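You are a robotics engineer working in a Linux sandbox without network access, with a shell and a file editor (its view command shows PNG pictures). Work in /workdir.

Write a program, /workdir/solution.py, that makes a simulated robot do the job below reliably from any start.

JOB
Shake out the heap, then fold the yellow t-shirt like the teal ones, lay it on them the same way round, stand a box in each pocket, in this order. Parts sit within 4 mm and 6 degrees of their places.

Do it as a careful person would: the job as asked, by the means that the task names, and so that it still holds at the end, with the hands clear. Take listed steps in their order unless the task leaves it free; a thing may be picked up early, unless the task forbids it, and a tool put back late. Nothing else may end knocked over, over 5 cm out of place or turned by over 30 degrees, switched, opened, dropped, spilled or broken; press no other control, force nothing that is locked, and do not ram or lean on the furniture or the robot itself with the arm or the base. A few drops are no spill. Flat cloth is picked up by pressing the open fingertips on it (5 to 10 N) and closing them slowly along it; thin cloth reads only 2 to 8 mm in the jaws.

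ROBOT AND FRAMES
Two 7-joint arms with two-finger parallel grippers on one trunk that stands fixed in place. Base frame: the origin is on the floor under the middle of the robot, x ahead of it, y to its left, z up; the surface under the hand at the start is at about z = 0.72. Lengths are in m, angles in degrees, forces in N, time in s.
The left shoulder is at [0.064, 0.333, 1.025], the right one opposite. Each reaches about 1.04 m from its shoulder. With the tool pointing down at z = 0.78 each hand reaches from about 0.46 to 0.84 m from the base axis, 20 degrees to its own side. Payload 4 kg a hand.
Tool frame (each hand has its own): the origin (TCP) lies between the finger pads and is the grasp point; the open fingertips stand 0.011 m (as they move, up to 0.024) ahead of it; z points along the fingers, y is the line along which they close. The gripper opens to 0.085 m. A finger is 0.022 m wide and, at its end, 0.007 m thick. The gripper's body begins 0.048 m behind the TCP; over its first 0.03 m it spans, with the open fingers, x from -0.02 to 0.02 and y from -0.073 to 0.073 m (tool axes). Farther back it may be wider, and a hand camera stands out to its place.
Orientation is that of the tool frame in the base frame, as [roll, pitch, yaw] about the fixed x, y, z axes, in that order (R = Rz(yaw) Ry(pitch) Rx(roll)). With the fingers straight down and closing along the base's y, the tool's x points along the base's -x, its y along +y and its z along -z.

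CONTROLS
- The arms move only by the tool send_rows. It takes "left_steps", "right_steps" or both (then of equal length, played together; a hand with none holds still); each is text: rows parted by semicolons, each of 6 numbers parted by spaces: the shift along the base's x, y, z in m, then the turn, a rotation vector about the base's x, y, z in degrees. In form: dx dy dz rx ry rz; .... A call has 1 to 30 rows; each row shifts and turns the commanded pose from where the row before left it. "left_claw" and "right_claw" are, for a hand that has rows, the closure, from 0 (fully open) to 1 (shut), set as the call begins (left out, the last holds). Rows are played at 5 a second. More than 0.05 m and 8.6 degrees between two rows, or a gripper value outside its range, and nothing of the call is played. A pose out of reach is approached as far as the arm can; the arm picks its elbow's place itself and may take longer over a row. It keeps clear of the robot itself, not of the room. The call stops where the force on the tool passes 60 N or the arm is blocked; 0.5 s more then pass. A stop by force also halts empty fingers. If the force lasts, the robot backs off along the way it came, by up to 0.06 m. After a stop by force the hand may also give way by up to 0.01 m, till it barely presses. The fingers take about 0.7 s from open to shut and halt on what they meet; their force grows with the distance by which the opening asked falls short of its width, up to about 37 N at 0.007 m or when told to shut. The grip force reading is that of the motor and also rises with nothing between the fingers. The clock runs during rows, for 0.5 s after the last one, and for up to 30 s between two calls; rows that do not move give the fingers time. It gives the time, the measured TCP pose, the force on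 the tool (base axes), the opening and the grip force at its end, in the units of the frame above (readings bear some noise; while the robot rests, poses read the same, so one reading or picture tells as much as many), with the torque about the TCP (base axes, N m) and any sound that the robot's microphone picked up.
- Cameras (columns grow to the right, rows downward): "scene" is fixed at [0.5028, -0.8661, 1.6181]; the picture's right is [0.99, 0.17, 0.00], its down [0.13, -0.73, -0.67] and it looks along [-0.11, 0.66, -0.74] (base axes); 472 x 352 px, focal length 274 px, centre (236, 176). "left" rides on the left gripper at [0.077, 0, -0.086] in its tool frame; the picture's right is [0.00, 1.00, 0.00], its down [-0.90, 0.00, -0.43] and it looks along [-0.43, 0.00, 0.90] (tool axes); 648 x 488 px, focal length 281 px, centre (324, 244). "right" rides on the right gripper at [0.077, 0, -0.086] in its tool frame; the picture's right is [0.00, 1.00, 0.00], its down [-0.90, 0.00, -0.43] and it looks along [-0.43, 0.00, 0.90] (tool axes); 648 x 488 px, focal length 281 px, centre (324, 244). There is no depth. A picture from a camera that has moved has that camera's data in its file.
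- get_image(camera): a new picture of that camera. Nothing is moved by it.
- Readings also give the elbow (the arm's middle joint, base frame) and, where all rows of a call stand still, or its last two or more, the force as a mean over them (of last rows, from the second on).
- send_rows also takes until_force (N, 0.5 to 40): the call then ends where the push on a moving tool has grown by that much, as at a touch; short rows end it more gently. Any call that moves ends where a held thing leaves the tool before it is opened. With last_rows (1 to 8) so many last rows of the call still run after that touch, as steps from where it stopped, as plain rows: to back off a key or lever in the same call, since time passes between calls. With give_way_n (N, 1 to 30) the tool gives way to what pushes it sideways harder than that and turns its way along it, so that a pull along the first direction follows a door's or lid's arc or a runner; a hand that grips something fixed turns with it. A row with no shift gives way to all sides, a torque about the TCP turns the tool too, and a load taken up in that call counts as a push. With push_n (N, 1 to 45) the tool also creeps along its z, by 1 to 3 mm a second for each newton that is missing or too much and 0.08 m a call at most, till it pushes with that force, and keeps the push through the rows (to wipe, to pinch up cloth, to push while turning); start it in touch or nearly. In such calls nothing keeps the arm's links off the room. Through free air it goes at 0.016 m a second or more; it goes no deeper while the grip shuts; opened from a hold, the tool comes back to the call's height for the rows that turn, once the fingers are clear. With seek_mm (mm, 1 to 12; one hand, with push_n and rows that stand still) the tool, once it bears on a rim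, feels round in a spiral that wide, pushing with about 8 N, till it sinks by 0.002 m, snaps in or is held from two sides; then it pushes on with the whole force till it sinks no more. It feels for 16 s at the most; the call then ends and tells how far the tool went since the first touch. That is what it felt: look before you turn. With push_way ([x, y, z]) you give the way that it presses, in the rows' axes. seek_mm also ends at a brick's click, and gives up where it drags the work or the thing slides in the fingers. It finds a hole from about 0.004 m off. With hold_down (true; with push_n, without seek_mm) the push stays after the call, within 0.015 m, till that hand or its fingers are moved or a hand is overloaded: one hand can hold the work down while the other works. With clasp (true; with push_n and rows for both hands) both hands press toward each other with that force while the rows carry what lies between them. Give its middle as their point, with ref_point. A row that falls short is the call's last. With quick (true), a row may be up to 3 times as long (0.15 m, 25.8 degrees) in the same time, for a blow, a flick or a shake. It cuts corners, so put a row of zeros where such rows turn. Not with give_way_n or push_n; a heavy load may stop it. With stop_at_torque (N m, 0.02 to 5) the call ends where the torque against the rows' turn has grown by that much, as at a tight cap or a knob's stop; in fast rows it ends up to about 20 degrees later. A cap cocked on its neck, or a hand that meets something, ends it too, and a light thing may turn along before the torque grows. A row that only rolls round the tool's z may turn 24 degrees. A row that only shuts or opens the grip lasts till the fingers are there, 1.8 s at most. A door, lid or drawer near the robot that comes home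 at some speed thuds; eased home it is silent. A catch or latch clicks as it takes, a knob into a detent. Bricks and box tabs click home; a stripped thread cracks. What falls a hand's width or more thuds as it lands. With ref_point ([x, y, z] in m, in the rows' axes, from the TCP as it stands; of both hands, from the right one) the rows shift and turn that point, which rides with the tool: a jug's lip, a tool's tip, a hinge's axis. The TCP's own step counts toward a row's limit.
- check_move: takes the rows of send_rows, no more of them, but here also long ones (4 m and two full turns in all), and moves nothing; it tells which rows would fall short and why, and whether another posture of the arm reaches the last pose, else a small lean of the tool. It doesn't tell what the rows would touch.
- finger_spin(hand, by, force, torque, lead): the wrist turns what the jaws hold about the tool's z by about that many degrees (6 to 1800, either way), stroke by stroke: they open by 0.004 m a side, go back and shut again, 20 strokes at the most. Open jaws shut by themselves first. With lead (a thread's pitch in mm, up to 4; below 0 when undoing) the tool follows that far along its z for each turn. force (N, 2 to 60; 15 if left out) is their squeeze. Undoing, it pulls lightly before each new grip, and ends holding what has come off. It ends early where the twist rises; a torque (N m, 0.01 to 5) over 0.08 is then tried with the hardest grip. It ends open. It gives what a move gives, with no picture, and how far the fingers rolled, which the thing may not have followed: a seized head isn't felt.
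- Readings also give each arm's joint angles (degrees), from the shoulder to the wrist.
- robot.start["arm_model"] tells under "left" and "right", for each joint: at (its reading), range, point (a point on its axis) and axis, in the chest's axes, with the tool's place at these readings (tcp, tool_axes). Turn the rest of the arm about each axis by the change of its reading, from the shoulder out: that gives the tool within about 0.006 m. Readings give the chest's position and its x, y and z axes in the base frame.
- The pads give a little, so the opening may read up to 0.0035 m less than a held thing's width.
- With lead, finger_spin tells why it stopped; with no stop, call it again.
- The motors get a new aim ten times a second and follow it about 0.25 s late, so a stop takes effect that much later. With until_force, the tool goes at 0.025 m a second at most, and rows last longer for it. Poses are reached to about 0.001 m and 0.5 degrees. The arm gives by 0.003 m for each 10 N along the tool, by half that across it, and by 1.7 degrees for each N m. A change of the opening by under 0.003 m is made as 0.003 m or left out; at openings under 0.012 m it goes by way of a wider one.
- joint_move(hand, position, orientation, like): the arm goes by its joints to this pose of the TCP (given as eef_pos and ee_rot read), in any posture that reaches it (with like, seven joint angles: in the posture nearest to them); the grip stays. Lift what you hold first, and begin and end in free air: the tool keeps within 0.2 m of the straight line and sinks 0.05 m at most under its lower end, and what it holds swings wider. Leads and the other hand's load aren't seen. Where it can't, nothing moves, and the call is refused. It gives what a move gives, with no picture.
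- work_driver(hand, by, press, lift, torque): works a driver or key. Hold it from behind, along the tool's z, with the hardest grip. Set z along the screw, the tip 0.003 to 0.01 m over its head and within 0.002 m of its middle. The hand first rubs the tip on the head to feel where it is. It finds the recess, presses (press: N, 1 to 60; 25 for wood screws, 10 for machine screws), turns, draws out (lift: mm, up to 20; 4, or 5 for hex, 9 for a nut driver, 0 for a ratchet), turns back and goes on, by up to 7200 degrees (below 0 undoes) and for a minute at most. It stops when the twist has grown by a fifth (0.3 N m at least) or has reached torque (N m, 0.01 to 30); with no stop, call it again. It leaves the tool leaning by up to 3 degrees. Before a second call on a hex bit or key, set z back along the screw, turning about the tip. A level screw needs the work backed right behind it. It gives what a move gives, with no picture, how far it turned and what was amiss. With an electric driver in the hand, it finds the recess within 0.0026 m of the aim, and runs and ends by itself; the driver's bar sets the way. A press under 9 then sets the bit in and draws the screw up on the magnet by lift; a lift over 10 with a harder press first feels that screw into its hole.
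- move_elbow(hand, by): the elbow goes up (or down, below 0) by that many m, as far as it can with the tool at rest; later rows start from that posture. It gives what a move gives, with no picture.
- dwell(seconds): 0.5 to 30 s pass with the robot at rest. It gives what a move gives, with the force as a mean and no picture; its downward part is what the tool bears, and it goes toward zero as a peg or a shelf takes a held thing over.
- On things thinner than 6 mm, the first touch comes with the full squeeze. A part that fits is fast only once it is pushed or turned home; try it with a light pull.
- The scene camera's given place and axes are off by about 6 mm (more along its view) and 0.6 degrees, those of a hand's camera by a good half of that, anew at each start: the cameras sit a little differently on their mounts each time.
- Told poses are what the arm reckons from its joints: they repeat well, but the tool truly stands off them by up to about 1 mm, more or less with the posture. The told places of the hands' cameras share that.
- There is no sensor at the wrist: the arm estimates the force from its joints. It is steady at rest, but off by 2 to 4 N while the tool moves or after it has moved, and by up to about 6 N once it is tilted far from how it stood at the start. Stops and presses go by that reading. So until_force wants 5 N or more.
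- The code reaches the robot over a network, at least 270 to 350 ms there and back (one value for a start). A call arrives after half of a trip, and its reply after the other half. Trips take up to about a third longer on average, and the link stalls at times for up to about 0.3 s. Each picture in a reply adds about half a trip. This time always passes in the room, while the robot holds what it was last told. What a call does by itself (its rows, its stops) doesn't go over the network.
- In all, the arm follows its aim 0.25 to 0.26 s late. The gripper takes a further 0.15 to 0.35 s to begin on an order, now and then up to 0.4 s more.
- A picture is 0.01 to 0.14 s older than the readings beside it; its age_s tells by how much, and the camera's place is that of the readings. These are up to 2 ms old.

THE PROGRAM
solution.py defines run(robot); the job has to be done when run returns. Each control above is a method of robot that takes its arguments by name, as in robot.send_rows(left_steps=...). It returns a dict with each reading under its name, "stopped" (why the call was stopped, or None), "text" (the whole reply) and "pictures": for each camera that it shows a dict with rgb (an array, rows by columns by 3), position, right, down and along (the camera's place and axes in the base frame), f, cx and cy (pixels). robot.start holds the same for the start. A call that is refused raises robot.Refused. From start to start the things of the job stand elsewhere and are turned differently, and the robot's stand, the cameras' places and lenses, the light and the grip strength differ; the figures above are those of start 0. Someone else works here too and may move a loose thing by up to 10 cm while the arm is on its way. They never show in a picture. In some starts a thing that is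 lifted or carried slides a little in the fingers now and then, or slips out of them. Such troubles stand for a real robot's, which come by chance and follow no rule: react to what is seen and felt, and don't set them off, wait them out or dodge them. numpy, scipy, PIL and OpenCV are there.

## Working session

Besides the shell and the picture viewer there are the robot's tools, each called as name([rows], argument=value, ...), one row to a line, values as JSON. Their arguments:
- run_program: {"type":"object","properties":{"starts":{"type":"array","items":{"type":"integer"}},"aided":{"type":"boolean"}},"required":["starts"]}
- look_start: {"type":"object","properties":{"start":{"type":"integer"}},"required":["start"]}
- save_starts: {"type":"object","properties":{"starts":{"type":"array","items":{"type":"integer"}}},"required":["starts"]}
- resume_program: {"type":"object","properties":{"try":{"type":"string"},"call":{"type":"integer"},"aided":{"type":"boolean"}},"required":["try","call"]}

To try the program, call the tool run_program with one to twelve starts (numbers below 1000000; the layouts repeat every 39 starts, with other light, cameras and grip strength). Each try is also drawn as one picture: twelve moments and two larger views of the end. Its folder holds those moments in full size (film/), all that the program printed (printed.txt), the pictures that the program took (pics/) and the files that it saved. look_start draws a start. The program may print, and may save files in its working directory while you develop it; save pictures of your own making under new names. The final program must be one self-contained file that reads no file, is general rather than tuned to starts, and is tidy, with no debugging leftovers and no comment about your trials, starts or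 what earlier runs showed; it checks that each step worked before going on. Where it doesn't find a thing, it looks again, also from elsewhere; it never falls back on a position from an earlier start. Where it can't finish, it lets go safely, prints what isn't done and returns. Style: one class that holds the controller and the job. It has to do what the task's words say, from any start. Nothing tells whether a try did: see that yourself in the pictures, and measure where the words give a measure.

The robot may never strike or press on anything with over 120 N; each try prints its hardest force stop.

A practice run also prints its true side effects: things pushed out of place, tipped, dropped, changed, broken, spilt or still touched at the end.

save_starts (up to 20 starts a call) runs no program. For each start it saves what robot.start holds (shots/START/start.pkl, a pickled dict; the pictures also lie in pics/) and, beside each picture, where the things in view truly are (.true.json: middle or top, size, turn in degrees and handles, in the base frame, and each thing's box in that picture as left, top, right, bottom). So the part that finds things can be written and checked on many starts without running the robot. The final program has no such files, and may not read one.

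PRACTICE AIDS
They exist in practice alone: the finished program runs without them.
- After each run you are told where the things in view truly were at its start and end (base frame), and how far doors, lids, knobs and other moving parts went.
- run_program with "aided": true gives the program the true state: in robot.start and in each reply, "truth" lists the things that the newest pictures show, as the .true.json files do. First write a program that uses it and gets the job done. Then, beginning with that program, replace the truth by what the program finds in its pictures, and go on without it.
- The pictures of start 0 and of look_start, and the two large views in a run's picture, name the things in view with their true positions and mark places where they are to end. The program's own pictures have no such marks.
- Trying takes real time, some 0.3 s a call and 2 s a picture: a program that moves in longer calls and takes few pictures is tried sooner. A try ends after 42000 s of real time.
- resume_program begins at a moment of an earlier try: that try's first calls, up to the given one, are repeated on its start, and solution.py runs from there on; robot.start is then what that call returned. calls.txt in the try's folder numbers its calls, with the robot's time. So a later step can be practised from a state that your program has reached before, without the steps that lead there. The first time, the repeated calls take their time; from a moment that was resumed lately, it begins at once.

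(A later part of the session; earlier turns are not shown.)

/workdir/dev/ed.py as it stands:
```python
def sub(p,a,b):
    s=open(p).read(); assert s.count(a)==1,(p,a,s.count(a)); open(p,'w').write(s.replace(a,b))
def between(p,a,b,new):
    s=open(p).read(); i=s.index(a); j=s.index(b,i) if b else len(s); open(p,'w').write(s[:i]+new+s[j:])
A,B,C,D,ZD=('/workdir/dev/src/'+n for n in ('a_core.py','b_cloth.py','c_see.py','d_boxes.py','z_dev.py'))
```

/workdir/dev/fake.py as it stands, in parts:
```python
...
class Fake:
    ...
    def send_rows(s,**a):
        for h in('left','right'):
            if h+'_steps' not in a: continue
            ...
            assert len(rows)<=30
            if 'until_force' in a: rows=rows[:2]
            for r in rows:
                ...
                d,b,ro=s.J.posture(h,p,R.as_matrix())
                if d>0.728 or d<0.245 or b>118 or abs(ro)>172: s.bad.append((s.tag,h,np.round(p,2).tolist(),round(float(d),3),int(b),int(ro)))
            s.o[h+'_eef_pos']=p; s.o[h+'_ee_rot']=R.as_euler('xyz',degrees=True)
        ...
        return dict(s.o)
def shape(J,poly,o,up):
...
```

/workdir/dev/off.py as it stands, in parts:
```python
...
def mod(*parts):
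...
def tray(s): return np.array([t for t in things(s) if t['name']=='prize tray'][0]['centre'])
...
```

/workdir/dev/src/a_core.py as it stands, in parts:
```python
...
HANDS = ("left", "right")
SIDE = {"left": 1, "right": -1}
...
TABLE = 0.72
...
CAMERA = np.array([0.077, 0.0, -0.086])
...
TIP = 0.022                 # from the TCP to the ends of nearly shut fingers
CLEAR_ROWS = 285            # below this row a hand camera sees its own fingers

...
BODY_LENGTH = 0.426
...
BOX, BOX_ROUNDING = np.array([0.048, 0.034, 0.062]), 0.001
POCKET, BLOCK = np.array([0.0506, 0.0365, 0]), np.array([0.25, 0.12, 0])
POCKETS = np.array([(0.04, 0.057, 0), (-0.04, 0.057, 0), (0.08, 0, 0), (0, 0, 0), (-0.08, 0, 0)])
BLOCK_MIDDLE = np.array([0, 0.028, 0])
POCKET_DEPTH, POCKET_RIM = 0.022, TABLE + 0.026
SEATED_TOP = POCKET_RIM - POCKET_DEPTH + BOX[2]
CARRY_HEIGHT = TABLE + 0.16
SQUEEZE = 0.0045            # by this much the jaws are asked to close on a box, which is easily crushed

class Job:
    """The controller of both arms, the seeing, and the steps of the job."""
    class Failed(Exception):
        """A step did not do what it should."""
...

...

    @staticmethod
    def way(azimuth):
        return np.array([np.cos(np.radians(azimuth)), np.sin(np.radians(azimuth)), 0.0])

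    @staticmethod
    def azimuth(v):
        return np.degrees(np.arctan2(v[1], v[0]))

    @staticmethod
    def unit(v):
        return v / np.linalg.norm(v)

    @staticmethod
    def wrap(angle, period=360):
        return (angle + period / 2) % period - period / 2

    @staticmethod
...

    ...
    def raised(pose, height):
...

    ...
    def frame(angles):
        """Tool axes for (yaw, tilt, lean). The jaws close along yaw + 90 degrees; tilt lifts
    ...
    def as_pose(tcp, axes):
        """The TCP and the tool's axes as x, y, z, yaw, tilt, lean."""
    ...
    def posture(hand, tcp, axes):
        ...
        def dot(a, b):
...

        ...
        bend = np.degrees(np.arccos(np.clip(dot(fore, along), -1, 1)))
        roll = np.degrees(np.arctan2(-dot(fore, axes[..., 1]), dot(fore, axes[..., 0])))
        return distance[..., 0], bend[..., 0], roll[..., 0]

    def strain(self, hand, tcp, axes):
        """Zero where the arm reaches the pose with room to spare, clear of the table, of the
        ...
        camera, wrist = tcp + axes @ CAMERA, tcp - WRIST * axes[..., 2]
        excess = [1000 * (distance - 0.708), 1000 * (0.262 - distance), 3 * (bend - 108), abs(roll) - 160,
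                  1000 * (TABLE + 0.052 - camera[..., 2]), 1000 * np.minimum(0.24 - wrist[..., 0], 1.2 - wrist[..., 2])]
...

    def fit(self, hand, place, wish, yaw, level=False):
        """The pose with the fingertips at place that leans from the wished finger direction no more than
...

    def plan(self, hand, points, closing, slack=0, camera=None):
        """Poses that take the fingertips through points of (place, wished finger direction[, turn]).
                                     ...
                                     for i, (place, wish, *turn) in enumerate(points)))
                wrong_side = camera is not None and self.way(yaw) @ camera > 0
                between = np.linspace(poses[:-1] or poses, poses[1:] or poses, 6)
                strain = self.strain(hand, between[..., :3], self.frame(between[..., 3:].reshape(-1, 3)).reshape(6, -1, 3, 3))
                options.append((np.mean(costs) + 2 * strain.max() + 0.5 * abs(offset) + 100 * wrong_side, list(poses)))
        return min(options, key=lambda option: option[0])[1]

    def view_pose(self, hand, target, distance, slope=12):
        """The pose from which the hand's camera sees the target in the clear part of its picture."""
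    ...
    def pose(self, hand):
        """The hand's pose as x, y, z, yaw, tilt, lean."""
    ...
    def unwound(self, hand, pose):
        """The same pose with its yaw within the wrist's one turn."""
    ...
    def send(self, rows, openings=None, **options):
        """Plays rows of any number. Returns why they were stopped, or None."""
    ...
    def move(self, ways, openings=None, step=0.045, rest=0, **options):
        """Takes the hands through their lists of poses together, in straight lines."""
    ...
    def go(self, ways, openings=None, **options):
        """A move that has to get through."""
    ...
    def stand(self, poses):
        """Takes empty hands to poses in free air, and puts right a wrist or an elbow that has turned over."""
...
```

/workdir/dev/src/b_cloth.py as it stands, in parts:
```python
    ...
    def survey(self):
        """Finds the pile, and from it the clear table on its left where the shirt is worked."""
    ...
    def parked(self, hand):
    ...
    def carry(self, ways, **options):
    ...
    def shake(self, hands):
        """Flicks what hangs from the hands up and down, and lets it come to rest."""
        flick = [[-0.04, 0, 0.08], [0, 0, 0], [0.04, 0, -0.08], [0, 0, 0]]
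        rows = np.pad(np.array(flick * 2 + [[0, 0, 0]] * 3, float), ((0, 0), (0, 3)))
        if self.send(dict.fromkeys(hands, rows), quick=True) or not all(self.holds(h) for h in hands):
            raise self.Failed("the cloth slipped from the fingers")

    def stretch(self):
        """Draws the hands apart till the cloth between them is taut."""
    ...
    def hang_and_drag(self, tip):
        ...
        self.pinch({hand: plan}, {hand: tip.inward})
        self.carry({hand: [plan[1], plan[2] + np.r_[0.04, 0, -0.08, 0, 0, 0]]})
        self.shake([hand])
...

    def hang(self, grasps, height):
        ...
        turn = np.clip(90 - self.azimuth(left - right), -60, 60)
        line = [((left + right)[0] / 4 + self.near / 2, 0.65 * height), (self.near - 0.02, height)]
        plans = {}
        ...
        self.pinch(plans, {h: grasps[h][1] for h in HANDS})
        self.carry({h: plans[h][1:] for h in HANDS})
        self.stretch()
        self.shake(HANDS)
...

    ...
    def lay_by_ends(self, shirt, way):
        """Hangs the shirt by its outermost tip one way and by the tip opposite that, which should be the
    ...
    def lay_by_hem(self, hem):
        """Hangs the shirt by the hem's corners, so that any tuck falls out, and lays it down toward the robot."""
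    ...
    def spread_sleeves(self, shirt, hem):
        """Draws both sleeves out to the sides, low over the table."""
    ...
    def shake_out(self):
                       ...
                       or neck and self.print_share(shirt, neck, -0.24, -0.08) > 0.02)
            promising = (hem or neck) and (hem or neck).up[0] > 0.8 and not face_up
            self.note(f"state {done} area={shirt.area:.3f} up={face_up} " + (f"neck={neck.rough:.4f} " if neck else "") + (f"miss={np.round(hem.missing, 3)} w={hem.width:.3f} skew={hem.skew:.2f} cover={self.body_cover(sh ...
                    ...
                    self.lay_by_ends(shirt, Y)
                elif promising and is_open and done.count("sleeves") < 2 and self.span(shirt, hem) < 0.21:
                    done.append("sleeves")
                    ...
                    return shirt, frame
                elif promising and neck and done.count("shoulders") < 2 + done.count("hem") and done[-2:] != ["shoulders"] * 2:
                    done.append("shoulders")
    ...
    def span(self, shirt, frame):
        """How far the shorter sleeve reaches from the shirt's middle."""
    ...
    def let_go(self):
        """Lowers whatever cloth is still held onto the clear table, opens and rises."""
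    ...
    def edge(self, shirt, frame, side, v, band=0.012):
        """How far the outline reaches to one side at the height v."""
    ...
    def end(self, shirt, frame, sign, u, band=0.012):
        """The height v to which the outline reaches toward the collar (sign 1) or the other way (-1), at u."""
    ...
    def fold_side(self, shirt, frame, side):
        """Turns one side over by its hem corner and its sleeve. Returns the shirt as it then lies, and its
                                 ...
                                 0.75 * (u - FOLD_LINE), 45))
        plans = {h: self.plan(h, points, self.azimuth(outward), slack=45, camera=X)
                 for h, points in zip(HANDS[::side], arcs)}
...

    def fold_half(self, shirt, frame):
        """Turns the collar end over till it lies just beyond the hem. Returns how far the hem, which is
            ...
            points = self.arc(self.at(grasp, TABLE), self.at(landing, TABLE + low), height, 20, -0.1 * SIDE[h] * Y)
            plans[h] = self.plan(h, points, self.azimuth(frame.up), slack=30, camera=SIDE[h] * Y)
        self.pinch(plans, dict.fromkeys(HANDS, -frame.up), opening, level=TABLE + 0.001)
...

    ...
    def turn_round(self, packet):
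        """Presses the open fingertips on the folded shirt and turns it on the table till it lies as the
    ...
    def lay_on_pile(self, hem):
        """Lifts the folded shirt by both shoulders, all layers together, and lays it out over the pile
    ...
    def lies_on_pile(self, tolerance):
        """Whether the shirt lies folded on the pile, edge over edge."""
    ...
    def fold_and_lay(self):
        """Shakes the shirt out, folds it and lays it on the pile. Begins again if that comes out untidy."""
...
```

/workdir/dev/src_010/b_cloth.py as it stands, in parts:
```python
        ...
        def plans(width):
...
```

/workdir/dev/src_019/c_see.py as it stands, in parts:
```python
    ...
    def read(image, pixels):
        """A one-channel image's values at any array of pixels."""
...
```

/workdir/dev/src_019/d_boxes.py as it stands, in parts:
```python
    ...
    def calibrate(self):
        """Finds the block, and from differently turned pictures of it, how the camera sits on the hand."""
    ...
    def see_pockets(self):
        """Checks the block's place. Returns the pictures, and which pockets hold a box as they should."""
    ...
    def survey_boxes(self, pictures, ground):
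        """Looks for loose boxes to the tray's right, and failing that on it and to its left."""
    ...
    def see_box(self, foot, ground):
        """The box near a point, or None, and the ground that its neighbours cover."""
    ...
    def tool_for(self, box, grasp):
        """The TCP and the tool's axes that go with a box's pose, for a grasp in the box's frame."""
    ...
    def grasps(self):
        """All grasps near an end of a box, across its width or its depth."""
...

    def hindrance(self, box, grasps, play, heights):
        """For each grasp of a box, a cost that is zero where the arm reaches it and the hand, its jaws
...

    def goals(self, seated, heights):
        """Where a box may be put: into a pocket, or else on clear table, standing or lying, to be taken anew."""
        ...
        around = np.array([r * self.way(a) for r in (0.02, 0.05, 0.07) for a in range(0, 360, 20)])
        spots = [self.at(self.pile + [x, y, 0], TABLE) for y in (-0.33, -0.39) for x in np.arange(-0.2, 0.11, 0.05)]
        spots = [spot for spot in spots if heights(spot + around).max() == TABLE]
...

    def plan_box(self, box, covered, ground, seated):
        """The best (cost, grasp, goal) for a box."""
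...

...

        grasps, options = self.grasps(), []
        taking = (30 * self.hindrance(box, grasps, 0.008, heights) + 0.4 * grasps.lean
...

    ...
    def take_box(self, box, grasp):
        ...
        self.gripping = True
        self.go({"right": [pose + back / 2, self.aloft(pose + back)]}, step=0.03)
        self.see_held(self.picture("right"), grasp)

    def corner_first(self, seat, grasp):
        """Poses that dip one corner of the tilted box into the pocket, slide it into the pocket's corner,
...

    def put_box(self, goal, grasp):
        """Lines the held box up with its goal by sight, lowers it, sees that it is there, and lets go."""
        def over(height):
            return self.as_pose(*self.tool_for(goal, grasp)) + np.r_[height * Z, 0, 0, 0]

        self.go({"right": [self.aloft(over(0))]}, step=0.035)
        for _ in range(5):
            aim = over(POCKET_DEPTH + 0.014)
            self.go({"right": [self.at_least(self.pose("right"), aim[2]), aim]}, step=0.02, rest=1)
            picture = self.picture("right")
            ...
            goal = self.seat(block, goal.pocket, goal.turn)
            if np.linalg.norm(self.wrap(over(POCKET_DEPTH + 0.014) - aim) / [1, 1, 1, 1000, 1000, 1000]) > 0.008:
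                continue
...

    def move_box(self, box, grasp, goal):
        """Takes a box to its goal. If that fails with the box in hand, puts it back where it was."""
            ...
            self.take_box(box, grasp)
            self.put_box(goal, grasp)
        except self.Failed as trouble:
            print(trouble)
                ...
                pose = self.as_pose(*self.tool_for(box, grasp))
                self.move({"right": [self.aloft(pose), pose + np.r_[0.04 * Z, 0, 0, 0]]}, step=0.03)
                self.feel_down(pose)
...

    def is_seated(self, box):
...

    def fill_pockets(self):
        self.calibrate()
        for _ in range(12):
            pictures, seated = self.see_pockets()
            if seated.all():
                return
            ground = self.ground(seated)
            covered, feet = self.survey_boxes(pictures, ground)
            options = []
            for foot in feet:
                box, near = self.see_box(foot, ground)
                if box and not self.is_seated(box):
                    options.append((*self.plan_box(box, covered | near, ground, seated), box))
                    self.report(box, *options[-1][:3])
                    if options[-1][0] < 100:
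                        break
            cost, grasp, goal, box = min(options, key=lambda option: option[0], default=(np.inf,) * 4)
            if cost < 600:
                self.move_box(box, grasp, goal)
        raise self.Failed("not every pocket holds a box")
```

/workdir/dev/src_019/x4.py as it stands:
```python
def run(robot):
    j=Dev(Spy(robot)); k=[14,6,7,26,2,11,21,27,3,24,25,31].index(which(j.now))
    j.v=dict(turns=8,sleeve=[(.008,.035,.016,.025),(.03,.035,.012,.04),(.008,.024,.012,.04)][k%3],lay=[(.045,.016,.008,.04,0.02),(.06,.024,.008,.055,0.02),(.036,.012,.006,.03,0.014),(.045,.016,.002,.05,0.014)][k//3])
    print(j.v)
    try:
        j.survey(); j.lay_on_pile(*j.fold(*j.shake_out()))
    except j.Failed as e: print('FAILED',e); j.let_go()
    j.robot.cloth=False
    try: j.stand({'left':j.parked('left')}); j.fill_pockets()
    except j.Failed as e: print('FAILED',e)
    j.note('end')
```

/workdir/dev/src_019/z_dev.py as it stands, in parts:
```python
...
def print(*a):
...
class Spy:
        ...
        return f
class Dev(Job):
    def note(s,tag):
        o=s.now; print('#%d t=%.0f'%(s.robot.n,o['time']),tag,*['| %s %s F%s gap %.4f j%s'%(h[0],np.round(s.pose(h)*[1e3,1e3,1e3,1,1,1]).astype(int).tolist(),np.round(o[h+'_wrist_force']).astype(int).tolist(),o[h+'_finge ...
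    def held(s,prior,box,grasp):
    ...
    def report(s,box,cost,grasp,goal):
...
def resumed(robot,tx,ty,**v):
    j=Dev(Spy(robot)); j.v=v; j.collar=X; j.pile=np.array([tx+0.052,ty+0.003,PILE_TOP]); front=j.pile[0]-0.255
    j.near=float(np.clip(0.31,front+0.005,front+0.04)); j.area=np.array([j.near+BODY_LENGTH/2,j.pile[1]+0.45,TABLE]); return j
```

```bash
cd /workdir/dev; for f in 016_start7 018_start26 018_start31 019_start11; do echo == $f; grep -B3 -A3 "!!.*left the tool" ../runs/$f/log.txt | grep -E "^box|held|!!" | cut -c1-170; done | head -40; grep -h "held \[" ../runs/019_start26/log.txt | cut -c1-110 | head -24
```

```text
== 016_start7
  #139 !! [] stopped in row 1 (right hand): the held thing left the tool; the commanded pose is now the measured one [-18, -4, -12, 86, -3, 76, 6] [-18, 54, 10, 96, -3, 7
#142 t=264 held [-5.9  5.7  1.6] [-1.5 -1.3  0.3] 0.27 grip 0.1 | r [306, -479, 884, -3, 15, -42] F[-2, 0, -1] gap 0.0447 j[12, 0, -146, 87]
the box is not held as it should be
== 018_start26
#322 t=571 held [ 4.   0.5 -1.1] [ 1.7 13.8  0.3] 0.77 grip 8.6 | r [346, -461, 796, 92, 0, 1] F[-1, 0, -1] gap 0.0328 j[16, -21, -41, 25]
  #325 !! [] stopped in row 10 (right hand): the held thing left the tool; the commanded pose is now th [-18, -4, -12, 86, -3, 76, 6] [-19, 45, 14, 69, -11, 67, -22]
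box [ 0.504 -0.514  0.755] tilt 86 share 0.77 err [ 0.9 -0.7 -1.6] yaw -38 truetilt 78 cost 227 None 0.034 [508, -535, 764, -77, 4, -39] [398, -719, 754, -150, 0, -36]
#456 t=815 held [-2.6  0.1  0.4] [ 0.2  6.  -0.5] 0.85 grip 7.3 | r [505, -538, 884, -77, 4, -39] F[0, -2, -3] gap 0.0332 j[-39, 2, 131, 90]
  #458 !! [] stopped in row 5 (right hand): the held thing left the tool; the commanded pose is now the [-18, -4, -12, 86, -3, 76, 6] [-82, 51, -26, 94, -15, 41, 106]
a move was stopped: stopped in row 5 (right hand): the held thing left the tool; the commanded pose is now the measured one
box [ 0.44  -0.733  0.736] tilt 92 share 0.83 err [-0.1  1.8 -0.8] yaw 0 truetilt 90 cost 133 None 0.048 [458, -739, 746, 163, 0, 27] [422, -698, 770, 60, 0, -66]
#486 t=866 held [-0.3 -0.3  1.5] [ 1.1  0.  -0.3] 0.93 grip 6.5 | r [461, -740, 884, 163, 0, 27] F[0, -3, -2] gap 0.0468 j[28, -12, 32, 109]
  #487 !! [] stopped in row 21 (right hand): the held thing left the tool; the commanded pose is now th [-18, -4, -12, 86, -3, 76, 6] [23, 66, 78, 107, -31, 31, -51]
a move was stopped: stopped in row 21 (right hand): the held thing left the tool; the commanded pose is now the measured one
== 018_start31
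#267 t=476 held [-0.9  0.3 -0. ] [ 0.3 -1.1 -0.9] 0.63 grip 9.3 | r [259, -300, 830, -180, 0, 25] F[2, 0, -2] gap 0.0456 j[1, -3, -3, 50]
  #268 !! [] stopped in row 16 (right hand): the held thing left the tool; the commanded pose is now th [-14, -4, -9, 87, -3, 75, 5] [4, 31, 1, 128, -4, 46, -1]
a move was stopped: stopped in row 16 (right hand): the held thing left the tool; the commanded pose is now the measured one
== 019_start11
box [ 0.529 -0.475  0.756] tilt 1 share 0.94 err [-1.1  0.6 -0.6] yaw 0 truetilt 0 cost 9 2 0.048 [529, -476, 782, -115, -1, 0] [447, -310, 779, 180, 0, 0]
  #208 !! [] stopped in row 4 (right hand): the held thing left the tool; the commanded pose is now the [-34, 23, 12, 73, -4, 85, 4] [-28, 36, -17, 89, 12, 57, 72]
a move was stopped: stopped in row 4 (right hand): the held thing left the tool; the commanded pose is now the measured one
#132 t=357 held [-2.3  0.4  2.7] [-2.  2. -0.] 0.90 err [-1.9 -1.   3.2] tilt 11/9 | r [306, -548, 880, -137, 
#135 t=362 held [ 0.8 -0.7 -0.9] [-0. -1. -0.] 0.77 err [-2.1 -1.1  2. ] tilt 1/3 | r [407, -420, 819, -180, -
#138 t=369 held [-0.4  0.1 -0.1] [ 0. -1.  0.] 0.76 err [-2.2 -0.7  2. ] tilt 1/3 | r [406, -421, 782, 180, -2
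#167 t=415 held [-1.2 -0.5  4.1] [-0.  3. -0.] 0.90 err [-2.1 -1.7  2.9] tilt 8/7 | r [439, -640, 880, -158, -
#170 t=420 held [ 1.  -0.1 -0.8] [-0. -1.  0.] 0.80 err [-1.6 -0.5  2.4] tilt 1/2 | r [405, -339, 820, 180, 0,
#173 t=427 held [-0.8  0.3  0. ] [ 0. -2. -0.] 0.71 err [-2.3 -1.2  2.2] tilt 2/4 | r [405, -341, 783, -180, 0
#202 t=472 held [-2.5 -0.4  2.2] [ 0.  3. -1.] 0.80 err [-2.2 -1.4  3.6] tilt 3/1 | r [505, -573, 880, -177, 1
#205 t=477 held [-0.6 -0.5  0. ] [ 0. -0.  0.] 0.80 err [-2.3 -1.   2.6] tilt 0/3 | r [352, -460, 819, 180, 0,
#208 t=484 held [-0.1  0.1 -0.3] [-0. -1.  0.] 0.81 err [-2.8 -0.9  2.7] tilt 1/3 | r [350, -460, 782, -180, 0
#237 t=529 held [-1.4 -0.7  2.6] [-1.  3. -0.] 0.77 err [-2.3 -0.8  3.1] tilt 10/10 | r [572, -652, 880, 174, 
#240 t=535 held [-0.1  0.2 -0.7] [-0. -0.  0.] 0.77 err [-2.5 -0.7  2.3] tilt 0/2 | r [349, -380, 819, -179, -
#243 t=542 held [-0.5 -0.3  0.4] [ 0. -1. -0.] 0.81 err [-2.1 -1.1  2.4] tilt 1/2 | r [349, -380, 782, -179, -
#272 t=591 held [-3.4 -2.1  2.5] [  2. -12.   1.] 0.63 err [-5.9 -1.9  3.1] tilt 13/0 | r [660, -622, 879, 135
#275 t=598 held [2.3 1.9 3.3] [-2. 10. -1.] 0.73 err [-2.1 -0.   2.2] tilt 10/11 | r [345, -297, 818, 92, 2, -
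#277 t=600 held [ 0.4 -0.   0.1] [ 0.  4. -1.] 0.83 err [-1.4  0.7  1.3] tilt 4/1 | r [346, -300, 822, 91, 0, 
#280 t=607 held [-0.2  0.1 -0.6] [-0. -2. -0.] 0.81 err [-1.7  0.7  1.5] tilt 2/3 | r [346, -301, 786, 91, 0, 
```

```bash
cd /workdir/dev; python3 - <<'E'
from ed import *
sub(B,'promising = (hem or neck) and','promising = done and (hem or neck) and')
sub(B,'done.count("sleeves") < 2 and self.span(shirt, hem) < 0.21:','self.span(shirt, hem) < 0.21 and done.count("sleeves") < 3:')
sub(B,'''done.count("shoulders") < 2 + done.count("hem") and done[-2:] != ["shoulders"] * 2:''','''done[-2:] != ["shoulders"] * 2 and done.count("shoulders") < 4:''')
sub(A,"POCKETS = np.array([(0.04, 0.057, 0), (-0.04, 0.057, 0), (0.08, 0, 0), (0, 0, 0), (-0.08, 0, 0)])","POCKETS = np.array([(-0.08, 0, 0), (-0.04, 0.057, 0), (0, 0, 0), (0.04, 0.057, 0), (0.08, 0, 0)])")
between(D,'    def hindrance(self','    def goals(self','''    def hand_points(self, openings):
        """Points on the fingers, the camera and the wrist, in the tool's axes, for each opening."""
        finger = np.array([(x, s * y, z) for x in (-0.011, 0, 0.011) for s in (1, -1)
                           for y, z in ((0.002, 0.02), (0.007, 0.02), (0.008, 0), (0.012, -0.017), (0.026, -0.03))])
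        body = [(x, y, -0.048) for x in (-0.02, 0.02) for y in np.linspace(-0.073, 0.073, 7)]
        body += [(0.04 - 0.05 * z) * self.way(a) + z * Z for a in range(0, 360, 45) for z in np.arange(-0.36, -0.07, 0.04)]
        body += [CAMERA + [x, y, z] for x in (-0.02, 0.02) for y in (-0.03, 0, 0.03) for z in (-0.02, 0.02)]
        return np.hstack([finger + np.sign(finger * Y) * openings[:, None, None] / 2, np.tile(body, (len(openings), 1, 1))])

    def hindrance(self, box, grasps, play, heights):
        """For each grasp of a box, a cost that is zero where the arm reaches it and the hand, its jaws
        open by that much play, touches nothing."""
        tcp, axes = self.tool_for(box, grasps)
        points = tcp[:, None] + self.hand_points(grasps.width + play) @ axes.transpose(0, 2, 1)
        depth = np.maximum(heights(points) + 0.001 - points[..., 2], 0).max(1)
        aloft = np.c_[tcp[:, :2], np.full(len(tcp), CLEAR_HEIGHT)]
        return 1000 * depth + self.strain("right", tcp, axes) + self.strain("right", aloft, axes)

''')
sub(D,"np.arange(-0.2, 0.11, 0.05)","np.arange(-0.16, 0.11, 0.05)")
between(D,'    def plan_box(self','        grasps, options = self.grasps(), []','''    @staticmethod
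    def height_map(box, covered, ground):
        """A function that gives the height of whatever lies under some points, this box aside."""
        own = (abs((ground + 0.02 * Z - box.centre) @ box.axes) < BOX / 2 + 0.006).all(-1)
        others = ndimage.binary_opening(covered & ~own, iterations=3)
        tops = ndimage.maximum_filter(ground[..., 2] + 0.072 * others, 3)

        def heights(points):
            cells = np.clip(np.round((points - ground[0, 0])[..., :2] / 0.002).astype(int), 0, np.array(tops.shape) - 1)
            return tops[cells[..., 0], cells[..., 1]]

        return heights

    def plan_box(self, box, heights, seated):
        """The best (cost, grasp, goal) for a box."""
''')
sub(D,'''        self.go({"right": [pose + back / 2, self.aloft(pose + back)]}, step=0.03)
''','''        self.go({"right": [pose + back / 2]}, step=0.015, rest=1)
''')
sub(D,'''    def corner_first(self''','''    def route(self, goal, grasp, heights):
        """Poses that carry the held box to above its goal: clear of all things but no higher,
        and in a curve away from the table's edge."""
        ends = self.pose("right"), self.raised(self.as_pose(*self.tool_for(goal, grasp)), HOVER)
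        poses = np.linspace(*(self.unwound("right", end) for end in ends), 13)
        poses[:, 0] += np.sin(np.linspace(0, np.pi, 13)) * max(self.pile[0] - 0.17 - poses[6, 0], 0)
        box = ((np.mgrid[:3, :3, :3].reshape(3, -1).T - 1) * BOX / 2 - grasp.tcp) @ grasp.axes
        held = np.vstack([box, self.hand_points(np.array([grasp.width]))[0]])
        points = poses[:, None, :3] + held @ self.frame(poses[:, 3:]).transpose(0, 2, 1)
        under = np.max([heights(points + 0.012 * self.way(a)) for a in range(0, 360, 60)], axis=0)
        poses[:, 2] = ndimage.maximum_filter1d(poses[:, 2] + (under + 0.016 - points[..., 2]).max(1), 3)
        return poses

    def corner_first(self''')
sub(D,'''            return self.as_pose(*self.tool_for(goal, grasp)) + np.r_[height * Z, 0, 0, 0]

        self.go({"right": [self.aloft(over(0))]}, step=0.035)
        for _ in range(5):
            aim = over(POCKET_DEPTH + 0.014)
''','''            return self.raised(self.as_pose(*self.tool_for(goal, grasp)), height)

        for _ in range(5):
            aim = over(HOVER)
''')
sub(D,"self.wrap(over(POCKET_DEPTH + 0.014) - aim)","self.wrap(over(HOVER) - aim)")
sub(D,"def move_box(self, box, grasp, goal):","def move_box(self, grasp, goal, box, heights):")
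sub(D,'''            self.put_box(goal, grasp)
''','''            self.go({"right": self.route(goal, grasp, heights)}, step=0.035)
            self.put_box(goal, grasp)
''')
sub(D,"pose + np.r_[0.04 * Z, 0, 0, 0]]}","self.raised(pose, 0.04)]}")
between(D,'    def fill_pockets(self',None,'''    def fill_pockets(self):
        """Stands one box after another in the pockets, looking anew each time."""
        self.calibrate()
        for _ in range(20):
            pictures, seated = self.see_pockets()
            if seated.all():
                return
            ground = self.ground(seated)
            covered, feet = self.survey_boxes(pictures, ground)
            options = [(np.inf,)]
            for foot in feet:
                box, near = self.see_box(foot, ground)
                if box and not self.is_seated(box):
                    heights = self.height_map(box, covered | near, ground)
                    options.append((*self.plan_box(box, heights, seated), box, heights))
                    self.report(box, *options[-1][:3])
                    if options[-1][0] < 100:
                        break
            cost, *plan = min(options, key=lambda option: option[0])
            if cost < 600:
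                self.move_box(*plan)
        raise self.Failed("not every pocket holds a box")

    # ------------------------------------------------------------------ the job

    def work(self):
        """Does the steps in their order, and makes sure that the shirt still lies as it should at the end."""
        left_to_do = "the shirt and the boxes"
        try:
            self.survey()
            for _ in range(2):
                self.fold_and_lay()
                left_to_do = "the boxes"
                self.fill_pockets()
                if self.lies_on_pile(0.028):
                    print("done")
                    return
                left_to_do = "the shirt"
            raise self.Failed("it did not stay on the pile")
        except (self.Failed, self.robot.Refused) as trouble:
            print(f"not done: {left_to_do} ({trouble})")
            if self.pile is not None:
                self.let_go()
                self.stand({h: self.parked(h) for h in HANDS})
''')
s=open(D).read().replace('CARRY_HEIGHT','CLEAR_HEIGHT'); open(D,'w').write(s)
sub(A,"CARRY_HEIGHT = TABLE + 0.16\n","HOVER = POCKET_DEPTH + 0.014        # how far over its place a box is lined up with it\nCLEAR_HEIGHT = TABLE + 0.16         # of the TCP, over all that stands on the tray\n")
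sub(ZD,"j.near+BODY_LENGTH/2,j.pile[1]+0.45,TABLE","j.near+.22,np.clip(0.2,j.pile[1]+0.41,j.pile[1]+0.45),TABLE")
open('src/x4.py','w').write('''def run(robot):
    j=Dev(Spy(robot))
    j.v=dict(turns=11,rounds=2,half=(.035,.014,.018,.022,.03,.008,.125),lay=(.04,.005,.018,.02,.008,35,.013))
    j.work(); j.note('end')
''')
sub(ZD,"class Dev(Job):\n","class Dev(Job):\n    def fill_pockets(s): s.robot.cloth=False; Job.fill_pockets(s); s.robot.cloth=True\n")
E
cat > t7.py <<'E'
from fake import *
m=mod('a_core.py','b_cloth.py')
X,Y,Z=np.eye(3)
T=[(-.158,0),(.158,0),(.158,.26),(.2,.24),(.24,.32),(.131,.386),(.051,.426),(0,.415),(-.051,.426),(-.131,.386),(-.24,.32),(-.2,.24),(-.158,.26)]
for s in map(int,sys.argv[1].split(',')):
    r=Fake(s); J=m.Job(r); r.J=J; t=tray(s); J.note=lambda *a:0; J.picture=lambda c:0; J.show=lambda:0; J.profile=lambda *a:0; J.print_share=lambda *a:1
    J.find_pile=lambda *a:0; J.collar=m.X; J.pile=np.array([t[0]+.057,t[1],m.PILE_TOP]); J.survey()
    J.v=dict(half=(.035,.014,.018,.022,.03,.008,.125),lay=(.04,.005,.018,.02,.008,35,.013))
    J.stand=lambda ps:J.move({h:[p] for h,p in ps.items()})
    o=np.array([J.near,J.area[1],.72])
    def S(poly,o=o):
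        sh,f=shape(J,poly,o,X); sh.area=abs(cv2.contourArea(np.float32(poly))); return sh,f
    flat,f=S(T); one,_=S([(min(u,.101),v) for u,v in T]); two,_=S([(np.clip(u,-.09,.101),v) for u,v in T])
    box=[(-.095,0),(.095,0),(.095,.222),(-.095,.222)]
    Q=[one,two,S(box)[0],S(box,np.array([J.near+.02,np.clip(0,J.pile[1]+.33,J.area[1]),.72]))[0]]
    look=lambda:J.stand({'left':J.view_pose('left',J.area,.58),'right':J.parked('right')})
    J.see_shirt=lambda:(look(),Q.pop(0))[1]
    old=J.plan
    def plan(h,*a,**k):
        p=old(h,*a,**k); len(p)>1 and len(sys.argv)>2 and print(' ',r.tag,h,*[np.round(q[3:]).astype(int).tolist() for q in p[::2]+p[-1:]]); return p
    J.plan=plan
    r.tag='hem'; look(); J.lay_by_hem(f); r.tag='sleeves'; look(); J.spread_sleeves(flat,f); r.tag='ends'; look(); J.lay_by_ends(S([(-.25,.2),(0,.1),(.25,.2),(0,.3)])[0],Y)
    r.tag='diag'; look(); J.lay_by_ends(S([(-.12,-.02),(.25,.2),(-.25,.25)])[0],-X); look()
    sh=flat
    for side in (1,-1): r.tag=f'side{side}'; sh,f=J.fold_side(sh,f,side)
    r.tag='half'; hem,pk=J.fold_half(sh,f); r.tag='spin'; J.turn_round(pk); r.tag='lay'; J.lay_on_pile(.2)
    d={}
    for b in r.bad: d.setdefault(b[:2],[]).append(b[2:])
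    print(s,t[:2],*[(k,len(v),v[len(v)//2]) for k,v in d.items()],sep='\n   ')
E
python3 t7.py 2,4,7,14,11,24,21,6,32,1
```

```text
2
   [ 0.46 -0.08]
   (('hem', 'left'), 4, ([0.24, 0.47, 1.29], 0.621, 120, -52))
   (('hem', 'right'), 4, ([0.24, 0.18, 1.3], 0.751, 127, 162))
   (('diag', 'right'), 4, ([0.24, 0.13, 1.22], 0.712, 118, 143))
   (('lay', 'left'), 1, ([0.51, -0.01, 0.86], 0.441, 20, 179))
   (('lay', 'right'), 2, ([0.55, -0.15, 0.91], 0.373, 9, 178))
4
   [ 0.51 -0.23]
   (('hem', 'left'), 4, ([0.26, 0.34, 1.29], 0.61, 121, -86))
   (('hem', 'right'), 4, ([0.26, 0.06, 1.29], 0.715, 125, 153))
   (('diag', 'right'), 2, ([0.31, 0.08, 0.79], 0.392, 8, 172))
7
   [ 0.46 -0.38]
   (('hem', 'left'), 4, ([0.24, 0.21, 1.29], 0.617, 120, -123))
   (('hem', 'right'), 4, ([0.24, -0.07, 1.29], 0.659, 120, 145))
   (('half', 'left'), 1, ([0.3, 0.15, 0.77], 0.272, 6, 175))
14
   [ 0.51 -0.33]
   (('hem', 'left'), 4, ([0.26, 0.26, 1.29], 0.614, 120, -109))
   (('hem', 'right'), 4, ([0.26, -0.02, 1.29], 0.684, 122, 147))
11
   [ 0.61 -0.23]
   (('hem', 'left'), 4, ([0.36, 0.34, 1.29], 0.649, 120, -88))
   (('hem', 'right'), 4, ([0.35, 0.06, 1.29], 0.734, 132, 141))
   (('half', 'right'), 2, ([0.4, 0.11, 0.91], 0.456, 27, -176))
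   (('half', 'left'), 1, ([0.39, 0.28, 0.8], 0.269, 1, 173))
24
   [ 0.56 -0.38]
   (('hem', 'left'), 4, ([0.31, 0.21, 1.29], 0.639, 120, -116))
   (('hem', 'right'), 4, ([0.31, -0.07, 1.29], 0.679, 122, 136))
   (('half', 'right'), 1, ([0.34, -0.0, 0.85], 0.368, 21, -178))
21
   [ 0.46 -0.58]
   (('hem', 'left'), 4, ([0.24, 0.01, 1.29], 0.685, 122, -150))
   (('hem', 'right'), 4, ([0.24, -0.27, 1.29], 0.608, 121, 108))
6
   [ 0.41 -0.38]
   (('hem', 'left'), 4, ([0.19, 0.21, 1.29], 0.604, 122, -102))
   (('hem', 'right'), 4, ([0.19, -0.07, 1.29], 0.647, 120, 153))
32
   [ 0.56 -0.18]
   (('hem', 'left'), 4, ([0.31, 0.37, 1.29], 0.629, 120, -80))
   (('hem', 'right'), 4, ([0.3, 0.09, 1.29], 0.734, 132, 148))
   (('half', 'right'), 12, ([0.46, 0.16, 0.86], 0.74, 117, -22))
1
   [ 0.56 -0.28]
   (('hem', 'left'), 4, ([0.31, 0.31, 1.29], 0.628, 120, -94))
   (('hem', 'right'), 4, ([0.31, 0.03, 1.29], 0.715, 125, 145))
   (('half', 'right'), 3, ([0.34, 0.1, 0.85], 0.439, 25, -172))
```

```bash
cd /workdir/dev; python3 - <<'E'
from ed import *
sub(A,"3 * (bend - 108), abs(roll) - 160,","3 * (bend - 108), (abs(roll) - 160) * (bend > 32),")
sub(A,"100 * wrong_side","300 * wrong_side")
sub(A,"CLEAR_ROWS = 285 ","FLICK = np.array([-0.04, 0, 0.08, 0, 0, 0])\nCLEAR_ROWS = 285 ")
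between(B,'        flick = [[','        if self.send(dict.fromkeys(hands, rows)','''        rows = np.outer([1, 0, -1, 0] * 2 + [0] * 3, FLICK)
''')
sub(B,"plan[2] + np.r_[0.04, 0, -0.08, 0, 0, 0]]","plan[2] - FLICK]")
sub(B,"(self.near - 0.02, height)]","(self.near - 0.02 + FLICK[0], height + FLICK[2])]")
sub(B,'''        self.carry({h: plans[h][1:] for h in HANDS})
        self.stretch()''','''        self.carry({h: [plans[h][1], plans[h][2] - FLICK] for h in HANDS})
        self.stretch()''')
sub('fake.py',"abs(ro)>172","abs(ro)>172 and b>32")
E
python3 t7.py 2,4,7,14,11,24,21,6,32,1; python3 t7.py 2,32,21 v | grep -E "half|lay|sleeves"
```

```text
2
   [ 0.46 -0.08]
   (('half', 'right'), 28, ([0.46, 0.26, 0.88], 0.844, 121, -9))
4
   [ 0.51 -0.23]
7
   [ 0.46 -0.38]
14
   [ 0.51 -0.33]
11
   [ 0.61 -0.23]
24
   [ 0.56 -0.38]
21
   [ 0.46 -0.58]
6
   [ 0.41 -0.38]
32
   [ 0.56 -0.18]
1
   [ 0.56 -0.28]
  sleeves left [180, 0, 0] [180, -21, 0]
  sleeves right [180, 0, -6] [180, 9, -12]
  half left [-90, 0, 6] [-90, 6, 6] [-90, 9, 6] [-90, 15, 6] [-90, 9, 15] [-90, 9, 15]
  half right [60, 3, 33] [60, 0, 24] [60, 9, 24] [60, -15, 15] [60, -9, 9] [60, -9, 9]
  lay left [-90, 0, 6] [-90, 0, 6] [-90, 0, 6] [-90, 36, 6] [-90, 36, 6]
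  lay right [90, 0, 6] [90, 0, 6] [90, 0, 6] [90, -36, 6] [90, -36, 6]
   (('half', 'right'), 28, ([0.46, 0.26, 0.88], 0.844, 121, -9))
  sleeves left [180, 0, 0] [180, -21, 0]
  sleeves right [180, 0, 0] [180, 15, -12]
  half left [-90, 0, 6] [-90, 6, 6] [-90, 9, 6] [-90, 15, 6] [-90, 9, 6] [-90, 9, 6]
  half right [75, -6, 33] [75, -12, 18] [75, -9, 9] [75, -15, 15] [75, -18, 12] [75, -18, 12]
  lay left [-90, 0, 6] [-90, 0, 6] [-90, 0, 6] [-90, 36, 6] [-90, 36, 6]
  lay right [90, 0, 6] [90, 0, 6] [90, 0, 6] [90, -36, 6] [90, -36, 6]
  sleeves left [180, 0, 0] [180, -21, 0]
  sleeves right [180, 0, 3] [180, 24, 9]
  half left [-90, 0, 12] [-90, 6, 6] [-90, 9, 6] [-90, 15, 6] [-90, 12, 6] [-90, 12, 6]
  half right [75, 0, 6] [75, -3, 6] [75, -9, 9] [75, -12, 9] [75, -6, 0] [75, -6, 0]
  lay left [-90, 0, 6] [-90, 0, 6] [-90, 18, 39] [-90, 48, 36] [-90, 54, 39]
  lay right [90, 0, 6] [90, 0, 6] [90, 0, 6] [90, -36, 6] [90, -36, 6]
```

```bash
cd /workdir/dev; python3 - <<'E'
from ed import *
sub(A,"(abs(roll) - 160) * (bend > 32),","abs(roll) - 160,")
sub(A,"        roll = np.degrees(np.arctan2(-dot(fore, axes[..., 1]), dot(fore, axes[..., 0])))","        lead = np.where(bend > 32, fore, out * [1, 1, 0])\n        roll = np.degrees(np.arctan2(-dot(lead, axes[..., 1]), dot(lead, axes[..., 0])))")
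sub('fake.py',"abs(ro)>172 and b>32","abs(ro)>172")
E
python3 t7.py 2,4,7,14,11,24,21,6,32,1,13,3,16,26,8 | grep -v "^   \[" | tr '\n' ' '; python3 t7.py 2,32 v | grep -E "half"
```

```text
2 4 7 14 11 24 21 6 32    (('half', 'right'), 12, ([0.46, 0.16, 0.86], 0.74, 117, -22)) 1    (('half', 'right'), 2, ([0.36, 0.1, 0.77], 0.5, 34, 172)) 13 3 16 26 8   half left [-90, 0, 6] [-90, 6, 6] [-90, 9, 6] [-90, 15, 6] [-90, 9, 15] [-90, 9, 15]
  half right [75, -6, 33] [75, -12, 21] [75, -6, 9] [75, 3, 15] [75, 6, 12] [75, 6, 12]
  half left [-90, 0, 6] [-90, 6, 6] [-90, 9, 6] [-90, 15, 6] [-90, 9, 6] [-90, 9, 6]
  half right [60, 3, 33] [60, -9, 18] [60, 0, 15] [60, -18, 15] [60, -15, 12] [60, -15, 12]
   (('half', 'right'), 12, ([0.46, 0.16, 0.86], 0.74, 117, -22))
```

```bash
cd /workdir/dev; python3 - <<'E'
from ed import *
between(A,"        lead = np.where(bend > 32","        return distance[..., 0]",'''        roll = np.arctan2(-dot(fore, axes[..., 1]), dot(fore, axes[..., 0])) * (bend > 32)
        twist = np.arctan2(-dot(out * [1, 1, 0], axes[..., 1]), dot(np.cross(out, Z), axes[..., 1]))
        roll = np.degrees(np.where(abs(roll) > abs(twist), roll, twist))
''')
E
python3 t7.py 2,4,7,14,11,24,21,6,32,1,13,3,16,26,8 | grep -v "^   \[" | tr '\n' ' '; python3 t7.py 2,32,1 v | grep -E "half|side"
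```

```text
2 4 7 14 11 24 21 6 32    (('half', 'right'), 2, ([0.69, 0.06, 0.9], 0.729, 89, 110)) 1 13 3 16 26 8   side1 left [180, 0, 0] [180, -12, 0] [180, -24, 0] [180, -33, 0] [180, -45, 0] [180, -45, 0]
  side1 right [225, -6, -27] [225, -12, -21] [225, -15, -15] [225, -24, -24] [225, -36, -30] [225, -36, -30]
  side-1 right [-180, 0, -6] [-180, 3, -9] [-180, 0, -24] [-180, -12, -27] [-180, -12, -39] [-180, -12, -39]
  side-1 left [-180, 0, 0] [-180, 12, 0] [-180, 21, 0] [-180, 33, 0] [-180, 45, 0] [-180, 45, 0]
  half left [-90, 0, 6] [-90, 6, 6] [-90, 9, 6] [-90, 15, 6] [-90, 9, 15] [-90, 9, 15]
  half right [75, -6, 33] [75, -12, 21] [75, -6, 9] [75, 12, 12] [75, 18, 24] [75, 18, 24]
  side1 left [180, 0, 0] [180, -12, 0] [180, -24, 0] [180, -33, 0] [180, -45, -3] [180, -45, -3]
  side1 right [195, 0, -24] [195, -12, -6] [195, -21, -6] [195, -33, -9] [195, -45, -12] [195, -45, -12]
  side-1 right [-180, 0, 0] [-180, 3, -6] [-180, 6, -21] [-180, 3, -33] [-180, 3, -42] [-180, 3, -42]
  side-1 left [-180, 0, 0] [-180, 12, 0] [-180, 21, 0] [-180, 33, 0] [-180, 45, 0] [-180, 45, 0]
  half left [-90, 0, 6] [-90, 6, 6] [-90, 9, 6] [-90, 15, 6] [-90, 9, 6] [-90, 9, 6]
  half right [60, 3, 33] [60, -9, 18] [60, 3, 18] [60, 18, 27] [60, 27, 24] [60, 27, 24]
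   (('half', 'right'), 2, ([0.69, 0.06, 0.9], 0.729, 89, 110))
  side1 left [180, 0, 0] [180, -12, 0] [180, -24, 0] [180, -33, 0] [180, -42, -6] [180, -42, -6]
  side1 right [180, 0, -9] [180, -12, 0] [180, -24, 0] [180, -33, 0] [180, -45, 0] [180, -45, 0]
  side-1 right [-180, 0, 0] [-180, 6, -3] [-180, 9, -15] [-180, 9, -27] [-180, 12, -36] [-180, 12, -36]
  side-1 left [-180, 0, 0] [-180, 12, 0] [-180, 21, 0] [-180, 33, 0] [-180, 45, 0] [-180, 45, 0]
  half left [-90, 0, 6] [-90, 6, 6] [-90, 9, 6] [-90, 15, 6] [-90, 12, 0] [-90, 12, 0]
  half right [60, 3, 27] [60, -3, 15] [60, -3, 12] [60, 12, 15] [60, 18, 21] [60, 18, 21]
```

```bash
cd /workdir/dev; python3 - <<'E'
from ed import *
between(A,"    def plan(self","                wrong_side =",'''    def plan(self, hand, points, closing, slack=0, camera=None, flip=False):
        """Poses that take the fingertips through points of (place, wished finger direction[, turn]).
        The jaws close along the azimuth `closing`, give or take `slack`; `camera` is its better side.
        Where the cloth is flipped, jaws that begin askew end askew the other way."""
        options = []
        for offset in np.arange(-slack, slack + 1, 15.0):
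            for yaw in (closing + offset - 90, closing + offset + 90):
                yaws = np.linspace(yaw, yaw - 2 * offset * flip, len(points))
                poses, costs = zip(*(self.fit(hand, place, wish, yaws[i] + sum(turn), level=i == 0)
                                     for i, (place, wish, *turn) in enumerate(points)))
''')
sub(B,"slack=45, camera=X)","slack=45, camera=X, flip=True)")
sub(B,"self.azimuth(frame.up), slack=30, camera=SIDE[h] * Y)","self.azimuth(frame.up), slack=45, camera=SIDE[h] * Y, flip=True)")
E
python3 t7.py 2,4,7,14,11,24,21,6,32,1,13,3,16,26,8 | grep -v "^   \[" | tr '\n' ' '; python3 t7.py 2,32,1,11,21 v | grep -E "half|side1 right|side-1 left"
```

```text
2 4 7 14 11 24 21 6 32    (('half', 'right'), 2, ([0.69, 0.06, 0.9], 0.729, 89, 110)) 1 13 3 16 26 8   side1 right [225, -6, -27] [202, -21, -12] [180, -24, 0] [158, -33, 12] [135, -36, 30] [135, -36, 30]
  side-1 left [-180, 0, 0] [-180, 12, 0] [-180, 21, 0] [-180, 33, 0] [-180, 45, 0] [-180, 45, 0]
  half left [-90, 0, 6] [-90, 6, 6] [-90, 9, 6] [-90, 15, 6] [-90, 9, 15] [-90, 9, 15]
  half right [60, 3, 33] [75, -12, 21] [90, -9, 6] [105, -15, 3] [120, -15, 0] [120, -15, 0]
  side1 right [195, 0, -24] [188, -12, -3] [180, -24, 0] [172, -33, 3] [165, -45, 12] [165, -45, 12]
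  side-1 left [-180, 0, 0] [-180, 12, 0] [-180, 21, 0] [-180, 33, 0] [-180, 45, 0] [-180, 45, 0]
  half left [-90, 0, 6] [-90, 6, 6] [-90, 9, 6] [-90, 15, 6] [-90, 9, 6] [-90, 9, 6]
  half right [60, 3, 33] [75, -12, 18] [90, -9, 6] [105, -15, 3] [120, -21, -6] [120, -21, -6]
   (('half', 'right'), 2, ([0.69, 0.06, 0.9], 0.729, 89, 110))
  side1 right [180, 0, -9] [180, -12, 0] [180, -24, 0] [180, -33, 0] [180, -45, 0] [180, -45, 0]
  side-1 left [-180, 0, 0] [-180, 12, 0] [-180, 21, 0] [-180, 33, 0] [-180, 45, 0] [-180, 45, 0]
  half left [-90, 0, 6] [-90, 6, 6] [-90, 9, 6] [-90, 15, 6] [-90, 12, 0] [-90, 12, 0]
  half right [75, 0, 33] [82, -9, 12] [90, -9, 6] [98, -15, 3] [105, -21, 0] [105, -21, 0]
  side1 right [180, 0, -33] [180, -12, -3] [180, -24, 0] [180, -33, 0] [180, -45, 0] [180, -45, 0]
  side-1 left [-180, 0, 0] [-180, 12, 0] [-180, 21, 0] [-180, 33, 0] [-180, 45, 0] [-180, 45, 0]
  half left [-60, -3, 21] [-75, 3, 6] [-90, 9, 6] [-105, 15, 3] [-120, 18, -6] [-120, 18, -6]
  half right [60, -9, 33] [75, -15, 21] [90, -9, 6] [105, -15, 3] [120, -21, -6] [120, -21, -6]
  side1 right [180, 0, 0] [180, -12, 0] [180, -24, 0] [180, -33, 0] [180, -45, 0] [180, -45, 0]
  side-1 left [-180, 0, 0] [-180, 12, 0] [-180, 21, 0] [-180, 33, 0] [-180, 45, 0] [-180, 45, 0]
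  half left [-90, 0, 12] [-90, 6, 6] [-90, 9, 6] [-90, 15, 6] [-90, 12, 6] [-90, 12, 6]
  half right [75, 0, 6] [82, -3, 6] [90, -9, 6] [98, -15, 3] [105, -6, -3] [105, -6, -3]
```

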